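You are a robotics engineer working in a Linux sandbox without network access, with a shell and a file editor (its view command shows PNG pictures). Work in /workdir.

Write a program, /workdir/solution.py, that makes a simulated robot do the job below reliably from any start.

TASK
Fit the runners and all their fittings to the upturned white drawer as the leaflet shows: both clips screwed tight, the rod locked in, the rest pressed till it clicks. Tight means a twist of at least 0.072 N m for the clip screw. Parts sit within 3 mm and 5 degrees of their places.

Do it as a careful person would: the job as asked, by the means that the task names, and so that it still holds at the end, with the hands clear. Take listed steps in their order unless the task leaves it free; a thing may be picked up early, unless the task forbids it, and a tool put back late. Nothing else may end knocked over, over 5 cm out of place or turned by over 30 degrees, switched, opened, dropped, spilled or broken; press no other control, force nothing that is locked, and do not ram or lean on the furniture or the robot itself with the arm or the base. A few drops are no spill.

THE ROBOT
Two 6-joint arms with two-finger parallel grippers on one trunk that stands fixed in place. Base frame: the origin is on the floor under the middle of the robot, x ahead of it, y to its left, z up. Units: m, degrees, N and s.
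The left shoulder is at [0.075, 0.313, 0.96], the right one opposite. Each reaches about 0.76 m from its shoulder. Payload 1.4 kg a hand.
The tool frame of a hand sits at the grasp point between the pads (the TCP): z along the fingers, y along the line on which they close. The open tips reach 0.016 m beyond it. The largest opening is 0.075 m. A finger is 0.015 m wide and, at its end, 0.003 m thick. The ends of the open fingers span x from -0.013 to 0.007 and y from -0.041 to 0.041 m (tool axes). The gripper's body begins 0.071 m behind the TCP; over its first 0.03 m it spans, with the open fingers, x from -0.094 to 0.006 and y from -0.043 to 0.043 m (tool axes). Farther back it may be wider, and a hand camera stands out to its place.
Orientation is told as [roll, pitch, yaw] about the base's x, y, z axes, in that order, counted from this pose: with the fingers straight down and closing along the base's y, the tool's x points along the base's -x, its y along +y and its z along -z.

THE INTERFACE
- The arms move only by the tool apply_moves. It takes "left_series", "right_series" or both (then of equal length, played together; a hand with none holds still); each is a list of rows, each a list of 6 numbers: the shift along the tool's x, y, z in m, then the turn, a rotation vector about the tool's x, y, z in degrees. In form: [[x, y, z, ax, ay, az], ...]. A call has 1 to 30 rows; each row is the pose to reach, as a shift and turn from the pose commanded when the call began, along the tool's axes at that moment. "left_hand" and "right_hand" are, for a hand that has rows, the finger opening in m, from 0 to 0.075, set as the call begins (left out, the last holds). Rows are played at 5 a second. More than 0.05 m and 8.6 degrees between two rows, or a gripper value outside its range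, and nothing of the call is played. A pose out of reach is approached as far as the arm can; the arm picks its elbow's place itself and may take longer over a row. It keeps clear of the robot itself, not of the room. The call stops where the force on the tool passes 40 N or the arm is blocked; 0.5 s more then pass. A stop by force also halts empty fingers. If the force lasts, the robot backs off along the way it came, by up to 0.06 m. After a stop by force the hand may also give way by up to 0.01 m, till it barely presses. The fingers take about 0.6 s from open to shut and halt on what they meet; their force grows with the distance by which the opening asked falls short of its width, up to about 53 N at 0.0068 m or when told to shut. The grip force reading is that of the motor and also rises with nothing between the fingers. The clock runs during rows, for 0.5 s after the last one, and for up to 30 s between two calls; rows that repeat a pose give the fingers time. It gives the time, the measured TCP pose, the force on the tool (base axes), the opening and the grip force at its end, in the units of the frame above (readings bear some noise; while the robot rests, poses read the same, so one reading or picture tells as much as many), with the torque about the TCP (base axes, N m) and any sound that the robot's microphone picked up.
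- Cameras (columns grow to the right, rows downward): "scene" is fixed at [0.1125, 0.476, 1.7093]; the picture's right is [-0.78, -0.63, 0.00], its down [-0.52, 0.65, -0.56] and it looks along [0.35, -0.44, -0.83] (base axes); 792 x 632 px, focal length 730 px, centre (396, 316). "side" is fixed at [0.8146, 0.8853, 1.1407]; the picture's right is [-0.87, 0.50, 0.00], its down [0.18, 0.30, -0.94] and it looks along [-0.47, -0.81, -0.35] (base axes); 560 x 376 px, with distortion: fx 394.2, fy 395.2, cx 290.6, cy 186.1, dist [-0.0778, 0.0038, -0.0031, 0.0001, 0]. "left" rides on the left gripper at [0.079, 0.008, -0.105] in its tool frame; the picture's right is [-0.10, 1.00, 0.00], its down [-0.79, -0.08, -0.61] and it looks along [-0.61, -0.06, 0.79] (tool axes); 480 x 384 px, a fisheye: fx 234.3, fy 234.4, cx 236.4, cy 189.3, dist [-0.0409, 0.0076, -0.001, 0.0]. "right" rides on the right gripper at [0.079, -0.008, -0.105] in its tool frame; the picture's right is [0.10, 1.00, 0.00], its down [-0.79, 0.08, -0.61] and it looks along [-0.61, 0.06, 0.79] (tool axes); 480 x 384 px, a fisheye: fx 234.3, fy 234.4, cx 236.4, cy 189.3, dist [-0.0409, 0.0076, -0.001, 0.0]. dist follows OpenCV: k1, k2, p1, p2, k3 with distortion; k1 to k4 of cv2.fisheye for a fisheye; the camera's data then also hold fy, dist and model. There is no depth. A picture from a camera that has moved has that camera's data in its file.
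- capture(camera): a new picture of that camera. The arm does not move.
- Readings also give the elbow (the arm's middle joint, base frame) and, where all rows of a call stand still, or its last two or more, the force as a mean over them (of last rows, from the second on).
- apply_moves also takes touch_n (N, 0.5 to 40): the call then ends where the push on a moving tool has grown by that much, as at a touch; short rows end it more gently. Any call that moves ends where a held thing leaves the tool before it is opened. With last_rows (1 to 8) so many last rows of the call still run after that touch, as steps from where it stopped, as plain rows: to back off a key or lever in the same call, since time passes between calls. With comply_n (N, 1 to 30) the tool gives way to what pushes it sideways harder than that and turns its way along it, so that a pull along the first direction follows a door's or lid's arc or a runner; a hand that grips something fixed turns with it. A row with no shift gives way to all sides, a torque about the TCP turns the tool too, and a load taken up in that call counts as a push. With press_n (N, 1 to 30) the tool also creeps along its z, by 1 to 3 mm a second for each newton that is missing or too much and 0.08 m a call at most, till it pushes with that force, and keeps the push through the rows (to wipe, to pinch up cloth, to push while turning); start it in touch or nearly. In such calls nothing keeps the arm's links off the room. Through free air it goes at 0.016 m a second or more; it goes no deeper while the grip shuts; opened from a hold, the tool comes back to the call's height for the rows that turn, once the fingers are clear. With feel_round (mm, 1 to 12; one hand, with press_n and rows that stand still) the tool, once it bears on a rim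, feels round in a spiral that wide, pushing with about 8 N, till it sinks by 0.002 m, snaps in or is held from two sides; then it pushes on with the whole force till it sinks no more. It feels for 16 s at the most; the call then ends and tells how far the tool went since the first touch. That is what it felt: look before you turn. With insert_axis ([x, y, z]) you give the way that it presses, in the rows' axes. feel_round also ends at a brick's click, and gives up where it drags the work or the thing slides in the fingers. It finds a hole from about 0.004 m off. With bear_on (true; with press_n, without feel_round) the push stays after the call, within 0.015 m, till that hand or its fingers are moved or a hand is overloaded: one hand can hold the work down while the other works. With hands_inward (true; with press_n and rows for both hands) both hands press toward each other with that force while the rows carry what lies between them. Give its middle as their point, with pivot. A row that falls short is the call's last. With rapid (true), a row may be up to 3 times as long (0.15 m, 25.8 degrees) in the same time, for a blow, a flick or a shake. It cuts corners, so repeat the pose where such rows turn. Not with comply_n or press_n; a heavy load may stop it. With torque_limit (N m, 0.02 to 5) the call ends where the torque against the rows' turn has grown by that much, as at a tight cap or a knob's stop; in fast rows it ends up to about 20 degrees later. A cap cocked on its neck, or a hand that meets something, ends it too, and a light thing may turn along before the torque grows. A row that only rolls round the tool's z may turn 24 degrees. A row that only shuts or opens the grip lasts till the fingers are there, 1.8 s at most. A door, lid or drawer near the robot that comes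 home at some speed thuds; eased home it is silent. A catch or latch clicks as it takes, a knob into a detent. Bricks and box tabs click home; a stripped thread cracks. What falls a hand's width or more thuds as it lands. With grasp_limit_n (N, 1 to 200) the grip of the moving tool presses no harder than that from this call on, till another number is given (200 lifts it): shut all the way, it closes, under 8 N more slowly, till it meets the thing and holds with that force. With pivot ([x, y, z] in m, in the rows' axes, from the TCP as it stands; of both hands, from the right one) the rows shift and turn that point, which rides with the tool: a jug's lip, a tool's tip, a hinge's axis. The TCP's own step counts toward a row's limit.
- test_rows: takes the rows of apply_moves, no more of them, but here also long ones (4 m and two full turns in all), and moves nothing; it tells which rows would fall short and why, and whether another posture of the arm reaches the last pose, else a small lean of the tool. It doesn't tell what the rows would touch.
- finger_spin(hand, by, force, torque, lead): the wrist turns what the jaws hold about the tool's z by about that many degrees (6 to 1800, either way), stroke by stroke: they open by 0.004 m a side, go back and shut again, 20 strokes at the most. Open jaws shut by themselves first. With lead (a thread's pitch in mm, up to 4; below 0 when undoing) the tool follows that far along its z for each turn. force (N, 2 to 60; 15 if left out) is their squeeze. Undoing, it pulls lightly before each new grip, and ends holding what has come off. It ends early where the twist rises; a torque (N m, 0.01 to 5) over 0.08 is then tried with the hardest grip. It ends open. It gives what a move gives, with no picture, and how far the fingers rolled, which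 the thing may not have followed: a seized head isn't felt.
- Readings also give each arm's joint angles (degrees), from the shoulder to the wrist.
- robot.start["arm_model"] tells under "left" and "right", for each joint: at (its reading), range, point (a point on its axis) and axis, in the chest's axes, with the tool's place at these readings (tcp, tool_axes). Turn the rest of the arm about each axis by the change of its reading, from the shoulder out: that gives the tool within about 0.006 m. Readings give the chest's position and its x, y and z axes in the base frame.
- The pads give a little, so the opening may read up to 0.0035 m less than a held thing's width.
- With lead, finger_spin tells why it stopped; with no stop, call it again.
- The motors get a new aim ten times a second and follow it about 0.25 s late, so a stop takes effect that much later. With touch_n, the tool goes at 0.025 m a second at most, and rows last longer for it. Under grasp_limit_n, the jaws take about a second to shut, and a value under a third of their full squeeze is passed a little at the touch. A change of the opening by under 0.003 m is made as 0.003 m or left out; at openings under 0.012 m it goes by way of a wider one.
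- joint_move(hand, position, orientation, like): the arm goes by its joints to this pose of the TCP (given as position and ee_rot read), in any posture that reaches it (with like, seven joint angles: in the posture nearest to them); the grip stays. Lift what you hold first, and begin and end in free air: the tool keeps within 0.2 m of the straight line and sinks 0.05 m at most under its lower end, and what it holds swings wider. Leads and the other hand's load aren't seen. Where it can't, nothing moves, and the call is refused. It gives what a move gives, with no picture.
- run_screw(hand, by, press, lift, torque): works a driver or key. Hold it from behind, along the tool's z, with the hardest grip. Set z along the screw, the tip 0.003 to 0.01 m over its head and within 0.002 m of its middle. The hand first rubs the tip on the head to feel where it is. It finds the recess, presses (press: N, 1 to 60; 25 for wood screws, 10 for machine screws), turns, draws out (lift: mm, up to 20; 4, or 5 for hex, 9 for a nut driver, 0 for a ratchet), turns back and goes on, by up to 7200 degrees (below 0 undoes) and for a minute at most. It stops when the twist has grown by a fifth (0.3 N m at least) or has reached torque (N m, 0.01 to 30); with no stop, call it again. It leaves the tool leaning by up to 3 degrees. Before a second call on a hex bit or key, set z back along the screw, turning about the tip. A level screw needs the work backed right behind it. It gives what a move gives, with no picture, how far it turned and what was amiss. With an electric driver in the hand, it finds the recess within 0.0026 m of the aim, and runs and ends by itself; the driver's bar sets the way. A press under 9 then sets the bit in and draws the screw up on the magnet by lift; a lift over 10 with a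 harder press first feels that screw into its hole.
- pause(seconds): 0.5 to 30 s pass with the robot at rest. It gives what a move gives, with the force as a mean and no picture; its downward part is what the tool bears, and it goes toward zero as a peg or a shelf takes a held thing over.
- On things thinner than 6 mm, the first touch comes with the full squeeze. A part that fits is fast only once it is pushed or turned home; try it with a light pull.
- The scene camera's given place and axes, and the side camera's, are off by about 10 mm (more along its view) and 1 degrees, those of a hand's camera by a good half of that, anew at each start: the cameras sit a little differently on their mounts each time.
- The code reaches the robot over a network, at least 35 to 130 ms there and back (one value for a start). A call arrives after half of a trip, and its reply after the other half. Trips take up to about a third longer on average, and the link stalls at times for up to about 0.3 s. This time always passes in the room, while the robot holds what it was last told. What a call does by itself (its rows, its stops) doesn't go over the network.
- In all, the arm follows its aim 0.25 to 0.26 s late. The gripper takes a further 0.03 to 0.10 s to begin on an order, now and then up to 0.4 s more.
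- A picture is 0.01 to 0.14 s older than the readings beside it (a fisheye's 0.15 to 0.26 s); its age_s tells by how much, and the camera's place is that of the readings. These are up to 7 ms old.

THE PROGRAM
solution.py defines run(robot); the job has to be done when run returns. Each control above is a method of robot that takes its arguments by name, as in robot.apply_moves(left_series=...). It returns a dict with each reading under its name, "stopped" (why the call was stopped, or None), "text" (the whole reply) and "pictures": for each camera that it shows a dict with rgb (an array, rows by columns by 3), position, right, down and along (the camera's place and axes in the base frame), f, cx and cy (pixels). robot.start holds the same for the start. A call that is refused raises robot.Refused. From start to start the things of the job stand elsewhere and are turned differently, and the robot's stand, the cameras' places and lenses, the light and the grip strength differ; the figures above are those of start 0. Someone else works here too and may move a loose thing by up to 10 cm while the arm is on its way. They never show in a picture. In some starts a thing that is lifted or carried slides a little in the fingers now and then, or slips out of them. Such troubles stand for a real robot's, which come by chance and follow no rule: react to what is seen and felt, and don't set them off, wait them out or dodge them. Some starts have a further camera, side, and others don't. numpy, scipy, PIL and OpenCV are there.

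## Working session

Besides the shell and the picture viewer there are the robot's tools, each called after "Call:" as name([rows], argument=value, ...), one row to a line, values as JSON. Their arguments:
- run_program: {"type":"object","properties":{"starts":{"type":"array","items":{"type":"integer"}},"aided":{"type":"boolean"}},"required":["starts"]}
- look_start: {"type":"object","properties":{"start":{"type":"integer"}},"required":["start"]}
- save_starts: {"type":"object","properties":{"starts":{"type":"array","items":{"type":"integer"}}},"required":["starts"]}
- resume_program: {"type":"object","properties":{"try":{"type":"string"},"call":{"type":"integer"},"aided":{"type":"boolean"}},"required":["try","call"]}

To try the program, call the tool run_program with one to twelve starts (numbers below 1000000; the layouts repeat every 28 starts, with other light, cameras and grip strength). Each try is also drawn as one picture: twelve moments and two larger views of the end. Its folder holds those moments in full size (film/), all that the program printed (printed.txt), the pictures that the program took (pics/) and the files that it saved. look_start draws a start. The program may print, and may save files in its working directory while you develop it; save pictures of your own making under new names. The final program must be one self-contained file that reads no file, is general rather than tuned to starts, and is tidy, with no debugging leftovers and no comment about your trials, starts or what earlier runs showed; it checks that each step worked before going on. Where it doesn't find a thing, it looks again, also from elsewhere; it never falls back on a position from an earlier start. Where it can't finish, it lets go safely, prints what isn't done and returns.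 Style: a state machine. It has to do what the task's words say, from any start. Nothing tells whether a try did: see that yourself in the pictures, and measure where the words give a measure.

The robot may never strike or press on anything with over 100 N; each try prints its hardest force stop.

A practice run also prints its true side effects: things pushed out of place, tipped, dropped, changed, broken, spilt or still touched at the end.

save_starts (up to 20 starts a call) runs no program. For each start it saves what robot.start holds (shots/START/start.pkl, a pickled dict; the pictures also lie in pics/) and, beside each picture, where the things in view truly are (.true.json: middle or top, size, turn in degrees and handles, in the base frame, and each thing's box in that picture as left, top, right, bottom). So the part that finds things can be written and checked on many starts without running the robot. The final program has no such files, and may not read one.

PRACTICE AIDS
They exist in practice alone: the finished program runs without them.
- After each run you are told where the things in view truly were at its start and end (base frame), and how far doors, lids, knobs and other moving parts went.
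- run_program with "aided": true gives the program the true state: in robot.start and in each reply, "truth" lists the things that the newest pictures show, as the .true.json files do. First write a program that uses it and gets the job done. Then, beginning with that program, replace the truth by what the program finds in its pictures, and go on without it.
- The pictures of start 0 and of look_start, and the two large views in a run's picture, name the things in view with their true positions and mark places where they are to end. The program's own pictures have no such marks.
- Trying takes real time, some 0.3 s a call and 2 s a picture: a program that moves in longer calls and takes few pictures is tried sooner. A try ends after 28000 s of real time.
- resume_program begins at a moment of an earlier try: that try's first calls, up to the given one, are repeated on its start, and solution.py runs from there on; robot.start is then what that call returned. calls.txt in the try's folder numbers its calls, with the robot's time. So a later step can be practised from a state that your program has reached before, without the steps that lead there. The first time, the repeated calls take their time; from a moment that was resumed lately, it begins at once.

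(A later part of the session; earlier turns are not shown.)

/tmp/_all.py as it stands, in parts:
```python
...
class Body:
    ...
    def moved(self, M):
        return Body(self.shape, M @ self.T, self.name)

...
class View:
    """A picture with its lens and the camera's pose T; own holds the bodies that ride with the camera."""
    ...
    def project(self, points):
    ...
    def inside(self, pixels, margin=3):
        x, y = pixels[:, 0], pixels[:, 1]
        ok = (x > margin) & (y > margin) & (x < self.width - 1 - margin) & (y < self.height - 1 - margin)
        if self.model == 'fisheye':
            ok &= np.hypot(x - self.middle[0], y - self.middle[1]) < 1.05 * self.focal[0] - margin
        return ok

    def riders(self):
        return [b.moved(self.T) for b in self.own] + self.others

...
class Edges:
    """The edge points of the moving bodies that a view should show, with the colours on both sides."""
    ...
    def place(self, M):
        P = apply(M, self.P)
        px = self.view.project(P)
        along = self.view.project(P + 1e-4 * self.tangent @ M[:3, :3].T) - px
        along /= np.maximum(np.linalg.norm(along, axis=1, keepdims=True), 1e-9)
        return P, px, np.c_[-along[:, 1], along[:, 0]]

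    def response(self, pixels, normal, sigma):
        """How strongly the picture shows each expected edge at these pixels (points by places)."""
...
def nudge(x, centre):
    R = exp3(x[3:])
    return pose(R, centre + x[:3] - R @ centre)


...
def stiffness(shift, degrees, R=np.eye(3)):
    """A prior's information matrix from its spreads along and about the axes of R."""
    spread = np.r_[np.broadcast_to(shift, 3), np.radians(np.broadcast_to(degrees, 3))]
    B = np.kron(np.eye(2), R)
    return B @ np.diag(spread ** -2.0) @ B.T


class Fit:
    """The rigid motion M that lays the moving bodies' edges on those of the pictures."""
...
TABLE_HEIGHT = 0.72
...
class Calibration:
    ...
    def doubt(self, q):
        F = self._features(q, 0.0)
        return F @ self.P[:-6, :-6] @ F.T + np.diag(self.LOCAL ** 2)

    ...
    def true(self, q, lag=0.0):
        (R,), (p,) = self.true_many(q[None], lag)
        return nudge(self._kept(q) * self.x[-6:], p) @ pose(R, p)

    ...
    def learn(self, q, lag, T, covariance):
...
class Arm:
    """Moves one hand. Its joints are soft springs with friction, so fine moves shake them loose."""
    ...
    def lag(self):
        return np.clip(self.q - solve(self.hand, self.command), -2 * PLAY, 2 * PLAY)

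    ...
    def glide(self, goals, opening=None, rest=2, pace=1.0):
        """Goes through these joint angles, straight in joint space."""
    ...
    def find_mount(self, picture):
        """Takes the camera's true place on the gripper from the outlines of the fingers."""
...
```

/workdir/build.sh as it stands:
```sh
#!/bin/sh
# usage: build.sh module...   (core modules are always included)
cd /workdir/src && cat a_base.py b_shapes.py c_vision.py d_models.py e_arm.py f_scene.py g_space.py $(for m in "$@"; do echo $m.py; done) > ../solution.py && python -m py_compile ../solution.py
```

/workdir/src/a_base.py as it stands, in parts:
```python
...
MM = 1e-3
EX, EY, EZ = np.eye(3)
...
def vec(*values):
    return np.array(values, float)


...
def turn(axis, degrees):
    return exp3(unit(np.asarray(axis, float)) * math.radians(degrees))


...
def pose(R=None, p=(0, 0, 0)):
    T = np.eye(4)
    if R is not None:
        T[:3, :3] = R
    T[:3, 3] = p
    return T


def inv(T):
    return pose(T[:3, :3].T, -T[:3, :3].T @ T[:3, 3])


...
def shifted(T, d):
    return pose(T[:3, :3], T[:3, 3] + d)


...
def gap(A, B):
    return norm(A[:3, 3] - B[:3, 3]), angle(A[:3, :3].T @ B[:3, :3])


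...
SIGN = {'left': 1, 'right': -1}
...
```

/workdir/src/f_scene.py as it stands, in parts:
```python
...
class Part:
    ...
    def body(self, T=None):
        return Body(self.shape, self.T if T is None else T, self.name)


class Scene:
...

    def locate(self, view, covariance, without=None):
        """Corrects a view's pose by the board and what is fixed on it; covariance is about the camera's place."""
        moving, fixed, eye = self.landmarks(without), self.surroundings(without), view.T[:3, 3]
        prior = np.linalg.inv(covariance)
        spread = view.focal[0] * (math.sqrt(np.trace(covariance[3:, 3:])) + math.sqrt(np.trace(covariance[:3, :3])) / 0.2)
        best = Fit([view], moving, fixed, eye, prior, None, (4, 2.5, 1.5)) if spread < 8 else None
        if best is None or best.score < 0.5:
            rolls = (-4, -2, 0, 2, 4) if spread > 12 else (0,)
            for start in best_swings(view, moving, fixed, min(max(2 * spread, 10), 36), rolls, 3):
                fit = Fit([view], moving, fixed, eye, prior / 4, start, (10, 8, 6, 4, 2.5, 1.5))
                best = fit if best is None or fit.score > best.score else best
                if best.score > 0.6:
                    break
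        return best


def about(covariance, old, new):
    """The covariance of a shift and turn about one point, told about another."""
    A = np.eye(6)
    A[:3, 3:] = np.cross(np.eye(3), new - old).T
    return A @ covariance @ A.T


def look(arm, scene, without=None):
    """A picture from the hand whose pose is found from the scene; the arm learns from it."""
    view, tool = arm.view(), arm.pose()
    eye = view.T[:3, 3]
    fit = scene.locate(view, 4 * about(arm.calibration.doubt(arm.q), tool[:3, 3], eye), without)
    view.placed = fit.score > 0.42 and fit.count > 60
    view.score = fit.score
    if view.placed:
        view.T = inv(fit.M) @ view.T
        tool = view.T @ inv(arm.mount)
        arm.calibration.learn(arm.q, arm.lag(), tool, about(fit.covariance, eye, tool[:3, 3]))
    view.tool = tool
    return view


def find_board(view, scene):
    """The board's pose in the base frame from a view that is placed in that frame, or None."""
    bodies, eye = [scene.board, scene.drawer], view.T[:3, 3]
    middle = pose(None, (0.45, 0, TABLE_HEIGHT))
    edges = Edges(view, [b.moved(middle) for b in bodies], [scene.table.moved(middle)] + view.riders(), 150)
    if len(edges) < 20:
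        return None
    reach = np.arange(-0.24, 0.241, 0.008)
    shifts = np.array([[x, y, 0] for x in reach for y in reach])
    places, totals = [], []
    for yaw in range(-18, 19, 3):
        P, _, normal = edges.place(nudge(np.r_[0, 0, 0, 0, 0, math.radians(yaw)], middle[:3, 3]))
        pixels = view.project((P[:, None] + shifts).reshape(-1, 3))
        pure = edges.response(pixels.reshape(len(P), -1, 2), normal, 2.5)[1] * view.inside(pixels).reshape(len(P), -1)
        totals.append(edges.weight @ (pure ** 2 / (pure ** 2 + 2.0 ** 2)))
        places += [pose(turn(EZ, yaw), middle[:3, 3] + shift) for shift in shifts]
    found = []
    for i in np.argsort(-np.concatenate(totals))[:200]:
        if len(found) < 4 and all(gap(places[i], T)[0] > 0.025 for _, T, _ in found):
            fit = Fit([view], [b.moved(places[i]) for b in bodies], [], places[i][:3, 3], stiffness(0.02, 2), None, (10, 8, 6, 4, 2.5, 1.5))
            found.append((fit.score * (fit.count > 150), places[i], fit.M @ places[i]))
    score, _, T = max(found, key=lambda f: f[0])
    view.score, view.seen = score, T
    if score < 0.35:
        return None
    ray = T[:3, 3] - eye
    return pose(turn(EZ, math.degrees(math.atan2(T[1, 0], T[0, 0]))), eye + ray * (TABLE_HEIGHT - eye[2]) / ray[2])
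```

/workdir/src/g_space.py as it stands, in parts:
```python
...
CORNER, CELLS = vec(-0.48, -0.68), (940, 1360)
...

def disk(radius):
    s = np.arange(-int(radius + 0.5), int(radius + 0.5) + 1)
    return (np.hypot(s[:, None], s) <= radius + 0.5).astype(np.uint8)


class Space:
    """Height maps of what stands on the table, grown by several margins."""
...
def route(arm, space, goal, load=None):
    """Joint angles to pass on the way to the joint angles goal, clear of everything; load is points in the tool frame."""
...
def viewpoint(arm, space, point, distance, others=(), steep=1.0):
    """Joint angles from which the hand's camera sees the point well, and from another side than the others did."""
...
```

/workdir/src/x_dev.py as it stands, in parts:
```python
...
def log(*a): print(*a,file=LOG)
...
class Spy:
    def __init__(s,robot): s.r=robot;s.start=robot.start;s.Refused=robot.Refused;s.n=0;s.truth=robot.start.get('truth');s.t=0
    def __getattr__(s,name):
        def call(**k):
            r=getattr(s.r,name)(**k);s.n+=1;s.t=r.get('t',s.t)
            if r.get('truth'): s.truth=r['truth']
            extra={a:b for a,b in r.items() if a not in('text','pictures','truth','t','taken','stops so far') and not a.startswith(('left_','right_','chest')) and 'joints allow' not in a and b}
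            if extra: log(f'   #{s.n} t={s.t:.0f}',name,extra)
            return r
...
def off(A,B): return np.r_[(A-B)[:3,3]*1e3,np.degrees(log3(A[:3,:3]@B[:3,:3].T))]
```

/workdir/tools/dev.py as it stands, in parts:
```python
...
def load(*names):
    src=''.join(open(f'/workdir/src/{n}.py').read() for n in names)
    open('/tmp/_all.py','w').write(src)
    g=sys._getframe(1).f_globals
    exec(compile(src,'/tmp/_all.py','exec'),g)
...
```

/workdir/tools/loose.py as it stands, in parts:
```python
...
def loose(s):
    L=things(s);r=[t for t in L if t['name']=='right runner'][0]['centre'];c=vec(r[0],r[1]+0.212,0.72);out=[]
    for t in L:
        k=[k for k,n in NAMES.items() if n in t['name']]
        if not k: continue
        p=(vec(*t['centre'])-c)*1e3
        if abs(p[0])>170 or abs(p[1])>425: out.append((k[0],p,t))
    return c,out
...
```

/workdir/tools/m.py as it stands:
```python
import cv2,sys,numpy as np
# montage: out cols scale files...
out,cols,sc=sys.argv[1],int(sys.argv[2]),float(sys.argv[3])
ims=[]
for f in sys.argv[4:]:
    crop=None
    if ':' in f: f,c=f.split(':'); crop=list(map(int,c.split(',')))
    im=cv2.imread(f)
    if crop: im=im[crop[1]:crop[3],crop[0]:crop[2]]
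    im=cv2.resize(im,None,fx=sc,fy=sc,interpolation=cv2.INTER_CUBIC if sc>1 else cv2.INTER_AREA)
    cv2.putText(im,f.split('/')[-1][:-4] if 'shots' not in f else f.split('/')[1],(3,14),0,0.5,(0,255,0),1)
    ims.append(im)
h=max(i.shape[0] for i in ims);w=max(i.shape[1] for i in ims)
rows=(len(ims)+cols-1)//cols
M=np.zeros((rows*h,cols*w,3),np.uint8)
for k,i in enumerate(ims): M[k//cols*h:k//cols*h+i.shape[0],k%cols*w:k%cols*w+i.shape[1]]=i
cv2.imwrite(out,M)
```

View /workdir/v/a.png

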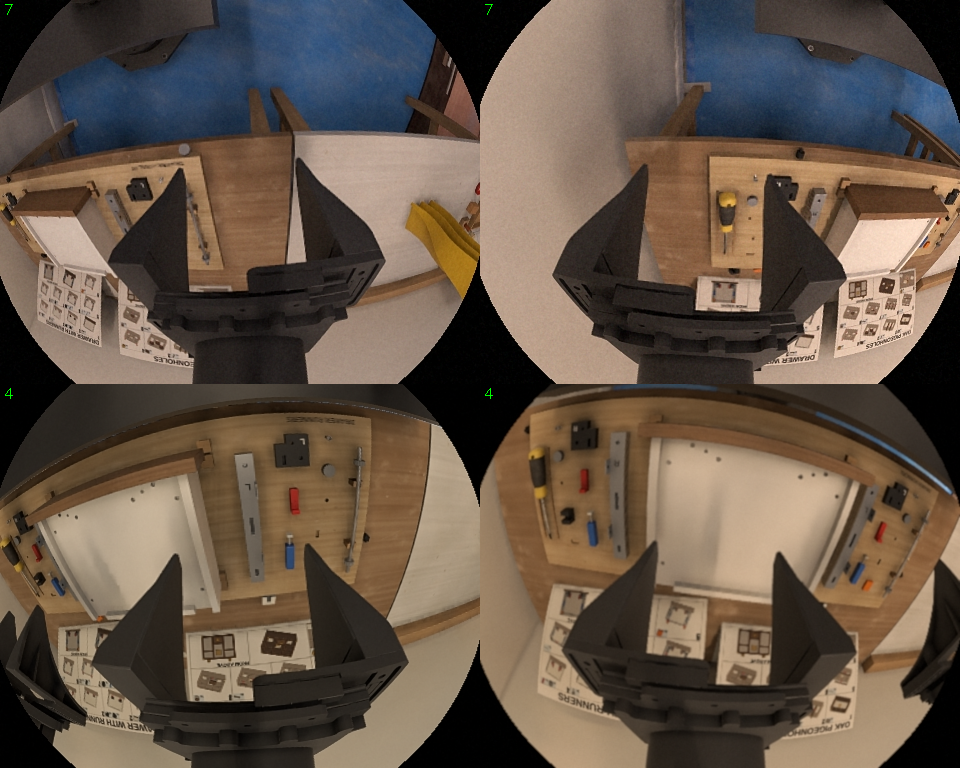

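```bash
cd /workdir; python - <<'E'
s=open('src/g_space.py').read()
s=s.replace('''def disk(radius):''','''def ground_heights(board):
    """The table with the leaflets behind the board, the room's sides and the robot's stand, in tenths of a mm."""
    x, y = np.meshgrid(*[CORNER[k] / MM + np.arange(CELLS[k]) + 0.5 for k in (0, 1)], indexing='ij')
    heights = np.where(x > -208, 0.0, -100.0)
    behind = x - np.where(y > -5, 285, 232)
    heights = np.where(behind > 0, np.minimum(1.74 * behind, 270), heights)
    heights[(y > 640) & (x > -208)] = 100
    heights[y < -645] = 600
    ahead, aside = (board[k, 0] * x + board[k, 1] * y + board[k, 3] / MM for k in (0, 1))
    heights[(ahead < 125) & (np.abs(aside) < 420)] = 180
    return (heights * 10).astype(np.int16)


def disk(radius):''')
open('src/g_space.py','w').write(s)
s=open('src/f_scene.py').read()
a=s.index('def look(');b=s.index('def find_board')
s=s[:a]+'''def look(arm, scene, without=None):
    """A picture from the hand whose pose is found from the scene; the arm learns from it."""
    view, tool = arm.view(), arm.pose()
    eye = view.T[:3, 3]
    covariance = 4 * about(arm.calibration.doubt(arm.q), tool[:3, 3], eye)
    start = search_board(view, scene, np.eye(4), 0.09, 8)[1] if arm.calibration.last is None else None
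    fit = scene.locate(view, covariance, without, start)
    view.placed = fit.score > 0.42 and fit.count > 60
    view.score = fit.score
    if view.placed:
        view.T = inv(fit.M) @ view.T
        tool = view.T @ inv(arm.mount)
        arm.calibration.learn(arm.q, arm.lag(), tool, about(fit.covariance, eye, tool[:3, 3]))
    view.tool = tool
    return view


def search_board(view, scene, middle, reach, swing):
    """The score and the pose of the board that fits the view best, within this reach and swing of a pose."""
    bodies = [scene.board, scene.drawer]
    edges = Edges(view, [b.moved(middle) for b in bodies], [scene.table.moved(middle)] + view.riders(), 150)
    if len(edges) < 20:
        return 0.0, middle
    steps = np.linspace(-reach, reach, 41 if reach < 0.1 else 61)
    shifts = np.array([[x, y, 0] for x in steps for y in steps])
    places, totals = [], []
    for yaw in np.linspace(-swing, swing, 2 * round(swing / 3) + 1):
        M = nudge(np.r_[0, 0, 0, 0, 0, math.radians(yaw)], middle[:3, 3])
        P, _, normal = edges.place(M)
        pixels = view.project((P[:, None] + shifts).reshape(-1, 3))
        pure = edges.response(pixels.reshape(len(P), -1, 2), normal, 2.5)[1] * view.inside(pixels).reshape(len(P), -1)
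        totals.append(edges.weight @ (pure ** 2 / (pure ** 2 + 2.0 ** 2)))
        places += [shifted(M @ middle, shift) for shift in shifts]
    found = []
    for i in np.argsort(-np.concatenate(totals))[:200]:
        if len(found) < 4 and all(gap(places[i], T)[0] > 0.1 * reach + 0.005 for _, T, _ in found):
            fit = Fit([view], [b.moved(places[i]) for b in bodies], view.riders(), places[i][:3, 3], stiffness(0.02, 2),
                      None, (14, 10, 8, 6, 4, 2.5, 1.5))
            found.append((fit.score * (fit.count > 150), places[i], fit.M @ places[i]))
    return max(found, key=lambda f: f[0])[::2]


def find_board(pictures, scene):
    """The board's pose in the base frame from the first picture that shows it, or None."""
    for camera in ('scene', 'side', 'left', 'right'):
        if camera in pictures:
            view = View(pictures[camera])
            score, T = search_board(view, scene, pose(None, (0.45, 0, TABLE_HEIGHT)), 0.24, 18)
            if score > 0.35:
                eye = view.T[:3, 3]
                ray = T[:3, 3] - eye
                return pose(turn(EZ, math.degrees(math.atan2(T[1, 0], T[0, 0]))), eye + ray * (TABLE_HEIGHT - eye[2]) / ray[2])
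    return None
'''
s=s.replace("def locate(self, view, covariance, without=None):","def locate(self, view, covariance, without=None, start=None):")
s=s.replace("best = Fit([view], moving, fixed, eye, prior, None, (4, 2.5, 1.5)) if spread < 8 else None","best = Fit([view], moving, fixed, eye, prior, start, (4, 2.5, 1.5)) if spread < 8 or start is not None else None")
s=s.replace("[b.moved(places[i]) for b in bodies], view.riders(), places","[b.moved(places[i]) for b in bodies], [], places")
open('src/f_scene.py','w').write(s)
s=open('src/x_dev.py').read()
s=s.replace("s.n=0;s.truth","s.n=0;s.real={};s.t0=time.time();s.truth").replace("r=getattr(s.r,name)(**k);s.n+=1;","t0=time.time();r=getattr(s.r,name)(**k);s.real[name]=s.real.get(name,0)+time.time()-t0;s.n+=1;")
s+='''def stamp(robot): return f"sim {robot.t:.0f} calls {robot.n} real {time.time()-robot.t0:.0f} cpu {time.process_time():.0f} "+' '.join(f'{k} {v:.0f}' for k,v in robot.real.items())
def keep(view,**more):
    return dict(rgb=view.rgb.astype(np.uint8),T=view.T.copy(),focal=view.focal,middle=view.middle,dist=view.dist,model=view.model,own=[b.T for b in view.own],score=getattr(view,'score',0),**more)
START=int(os.getcwd().split('start')[1]) if 'start' in os.getcwd() else 0
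'''
open('src/x_dev.py','w').write(s)
E
cat > src/x_survey.py <<'E'

SURVEY=[(-150,380),(60,440),(190,330),(195,130),(-185,190)]
def run(robot):
    robot=Spy(robot);scene=Scene();L=pickle.load(open('/workdir/v/loose.pkl','rb'))[START%28][1]
    board=find_board(robot.start['pictures'],scene);log('board',board[:3,3])
    arms={h:Arm(robot,h,board) for h in SIGN};ground=ground_heights(board);out=[]
    for p in scene.parts: p.state='lost'
    space=Space(ground,[scene.board,scene.drawer,scene.driver]+[p.body() for p in scene.parts])
    def go(a,q):
        stops,fault=route(a,space,q);log('route',len(stops),fault);a.glide(stops)
    for h,a in arms.items():
        a.find_mount(robot.start['pictures'][h]);a.glide([a.rest])
    for h,a in arms.items():
        v=look(a,scene);log('first',h,v.score,stamp(robot));out.append(keep(v,hand=h,tag='rest'))
        for x,y in SURVEY:
            q=viewpoint(a,space,vec(x,y*a.side,8)*MM,0.23)
            if q is None: log('no view',x,y);continue
            go(a,q);T=a.pose();v=look(a,scene);log('survey',x,y,round(v.score,2),off(v.tool,T),v.T[:3,3]*1e3);out.append(keep(v,hand=h,tag='survey'))
        for i,(k,p,t) in enumerate(L):
            if p[1]*a.side<0: continue
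            eyes=[]
            for n in range(3):
                q=viewpoint(a,space,p*MM,0.15,eyes)
                if q is None: log('no view',k,p);break
                go(a,q);T=a.pose();v=look(a,scene);eyes.append(v.T[:3,3]);log(k,p,round(v.score,2),off(v.tool,T),v.T[:3,3]*1e3-p);out.append(keep(v,hand=h,tag=i))
        go(a,a.rest)
    pickle.dump(out,open('views.pkl','wb'));print(stamp(robot))
E
python - <<'E'
import sys;sys.path.insert(0,'/workdir/tools')
from loose import *
pickle.dump([loose(s) for s in range(28)],open('/workdir/v/loose.pkl','wb'))
E
cat > /tmp/t.py <<'E'
import sys;sys.path.insert(0,'/workdir/tools');from dev import *
load('a_base','b_shapes','c_vision','d_models','e_arm','f_scene','g_space')
LL=pickle.load(open('/workdir/v/loose.pkl','rb'))
class R: pass
for s in (7,4):
    r=R();r.start=pickle.load(open(f'/workdir/shots/{s}/start.pkl','rb'));scene=Scene();t0=time.time()
    board=find_board(r.start['pictures'],scene);print(board[:3,3]-LL[s][0],time.time()-t0)
    ground=ground_heights(board);t0=time.time();space=Space(ground,[scene.board,scene.drawer,scene.driver]+[p.body() for p in scene.parts]);print('space',time.time()-t0)
    for h in SIGN:
        a=Arm(r,h,board);a.find_mount(r.start['pictures'][h])
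        r.capture=lambda camera:r.start
        T=a.pose();v=look(a,scene);print('look',v.score,gap(T,v.tool));a.q=a.rest
        for pt,d in [(vec(x,y*a.side,8)*MM,0.23) for x,y in [(-150,380),(60,440),(190,330),(195,130),(-185,190)]]+[(p*MM,0.15) for k,p,t in LL[s][1] if p[1]*a.side>0]:
            eyes=[]
            for n in range(1 if d>0.2 else 3):
                t0=time.time();q=viewpoint(a,space,pt,d,eyes);t1=time.time()
                if q is None: print('none',pt);break
                stops,f=route(a,space,q);a.q=q;e=(a.calibration.true(q)@a.mount)[:3,3];eyes.append(e)
                print(h,(pt*1e3).round(),((e-pt)*1e3).round(),np.degrees(q).round(),len(stops),f,round(t1-t0,2),round(time.time()-t1,2))
E
OMP_NUM_THREADS=1 python /tmp/t.py
```

```text
[ 0.0239 -0.005   0.    ] 1.6940598487854004
space 0.03410935401916504
look 0.620754808030642 (0.024745178938242882, 2.464678684610887)
left [-150.  380.    8.] [-30.  -1. 228.] [-20.  33. 112.  39. -31.  59.] 1 0.0 0.04 0.0
left [ 60. 440.   8.] [-57.  36. 220.] [ -2.  46.  89.  19. -20. 103.] 1 0.0 0.04 0.01
left [190. 330.   8.] [-91.  37. 208.] [-10.  57.  68.  23.  -6. 111.] 1 0.0 0.04 0.01
left [195. 130.   8.] [-22. 161. 163.] [-12.  69.  51.   0.  27.  93.] 1 0.0 0.03 0.01
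left [-185.  190.    8.] [  4. -10. 230.] [-51.  30. 117.  32. -31.  88.] 5 0.0 0.04 0.02
left [-185.  402.    8.] [  7.  28. 147.] [-10.  25. 129.  23.  -1.  90.] 1 0.0 0.03 0.01
left [-185.  402.    8.] [-98. -21. 112.] [-30.  41. 152. -43. -38.  60.] 4 0.0 0.03 0.01
left [-185.  402.    8.] [-59. 112.  81.] [ 18.  36. 165. -59.  29. 108.] 5 0.0 0.03 0.01
left [195. 182.  11.] [-28. 105. 153.] [-12.  68.  64. -11.  27. 113.] 3 0.0 0.02 0.02
left [195. 182.  11.] [-95. -63. 149.] [ -12.   69.   63.  -14.  -12. -106.] 5 0.0 0.02 0.03
left [195. 182.  11.] [-169.   45.   67.] [ -6.  67.  64. -13.  13. -34.] 4 0.0 0.02 0.01
look 0.6233998415497747 (0.03242788728929559, 5.386068967889205)
right [-150. -380.    8.] [ 12.  -4. 230.] [ -3.  48.  82.  65.  25. -65.] 1 0.0 0.04 0.0
right [  60. -440.    8.] [ -5.  14. 230.] [  -5.   67.   36.   72.   11. -111.] 1 0.0 0.04 0.01
right [ 190. -330.    8.] [-101.  -43.  202.] [  -0.   59.   57.   36.   -4. -105.] 1 0.0 0.04 0.01
right [ 195. -130.    8.] [-22. -92. 210.] [  12.   69.   37.   31.  -15. -108.] 1 0.0 0.03 0.01
right [-185. -190.    8.] [ -1. -71. 219.] [ 14.  37.  95.  64.   4. -50.] 5 0.0 0.04 0.02
right [-186. -264.    8.] [-23. -63. 134.] [  0.  27. 117.  34. -17. -64.] 1 0.0 0.03 0.01
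right [-186. -264.    8.] [ 15.  74. 172.] [  32.   27.  136.   30.   26. -110.] 5 0.0 0.03 0.01
right [-186. -264.    8.] [-118.  -22.   90.] [  7.  12. 162. -38.   1. -39.] 1 0.0 0.03 0.01
[-0.0293  0.0306  0.    ] 1.4573924541473389
space 0.033774614334106445
look 0.6294620933836479 (0.04429128296227359, 2.467441264836973)
left [-150.  380.    8.] [ -5.  49. 225.] [  4.  25. 124.  59.   8.   4.] 1 0.0 0.03 0.0
left [ 60. 440.   8.] [ 10.   2. 230.] [-12.  52.  74.  74. -22.  42.] 1 0.0 0.04 0.01
left [190. 330.   8.] [-27.  59. 221.] [-18.  57.  56.  66. -15.  60.] 1 0.0 0.04 0.01
left [195. 130.   8.] [ 37.  64. 218.] [-35.  57.  57.  52.  -8. 104.] 1 0.0 0.04 0.01
left [-185.  190.    8.] [ 15.  66. 220.] [-46.  19. 116.  47.  15.  -7.] 3 0.0 0.03 0.02
left [ 65. 444.   8.] [-28.  -8. 147.] [  8.  49.  82.  48.   0. -13.] 3 0.0 0.03 0.01
left [ 65. 444.   8.] [ 81.  -1. 126.] [  20.   59.   71.   80.    0. -101.] 1 0.0 0.03 0.01
left [ 65. 444.   8.] [  12. -119.   90.] [  -2.   53.   81.   83.  -26. -113.] 1 0.0 0.03 0.01
left [191. 232.  11.] [  3. -29. 147.] [ -11.   55.   69.   54.    0. -112.] 5 0.0 0.03 0.01
left [191. 232.  11.] [-66.  52. 124.] [ -2.  62.  80.   0.  52. -61.] 4 0.0 0.03 0.01
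left [191. 232.  11.] [-96. -72.  90.] [-25.  55.  73.  23. -12. -44.] 4 0.0 0.03 0.01
look 0.6586358719427639 (0.041804887288073654, 2.299743975517155)
right [-150. -380.    8.] [  6.  -8. 230.] [-30.  29. 119.  53.  21. -43.] 1 0.0 0.03 0.0
right [  60. -440.    8.] [ 10.  -2. 230.] [-19.  49.  80.  57.  28. -74.] 1 0.0 0.04 0.01
right [ 190. -330.    8.] [-30.   1. 228.] [ -2.  50.  78.  45.  29. -81.] 1 0.0 0.04 0.01
right [ 195. -130.    8.] [ 12. -56. 223.] [ 15.  55.  63.  61.  14. -83.] 5 0.0 0.04 0.01
right [-185. -190.    8.] [ 35. -30. 225.] [ -9.  32. 122.  65. -25. -15.] 4 0.0 0.03 0.01
right [-146. -445.   11.] [-24.  17. 147.] [-57.  38. 105.  37.  -1. -15.] 4 0.0 0.03 0.02
right [-146. -445.   11.] [68. 95. 94.] [-43.  42. 106.  39.  43.  43.] 3 0.0 0.03 0.01
right [-146. -445.   11.] [ 65. -60. 121.] [-76.  43.  99.  66.   7. 108.] 1 0.0 0.03 0.01
```

```bash
cd /workdir; ./build.sh x_dev x_survey; grep -h "out of reach" runs/014*/log.txt | head -3
```

```text
   #223 t=405 apply_moves {'left hand out of reach, approached as far as the arm can': "row 1 (row 1: the arm can't take that pose from this posture; short by 0.007 m and 0.0 degrees)"}
```

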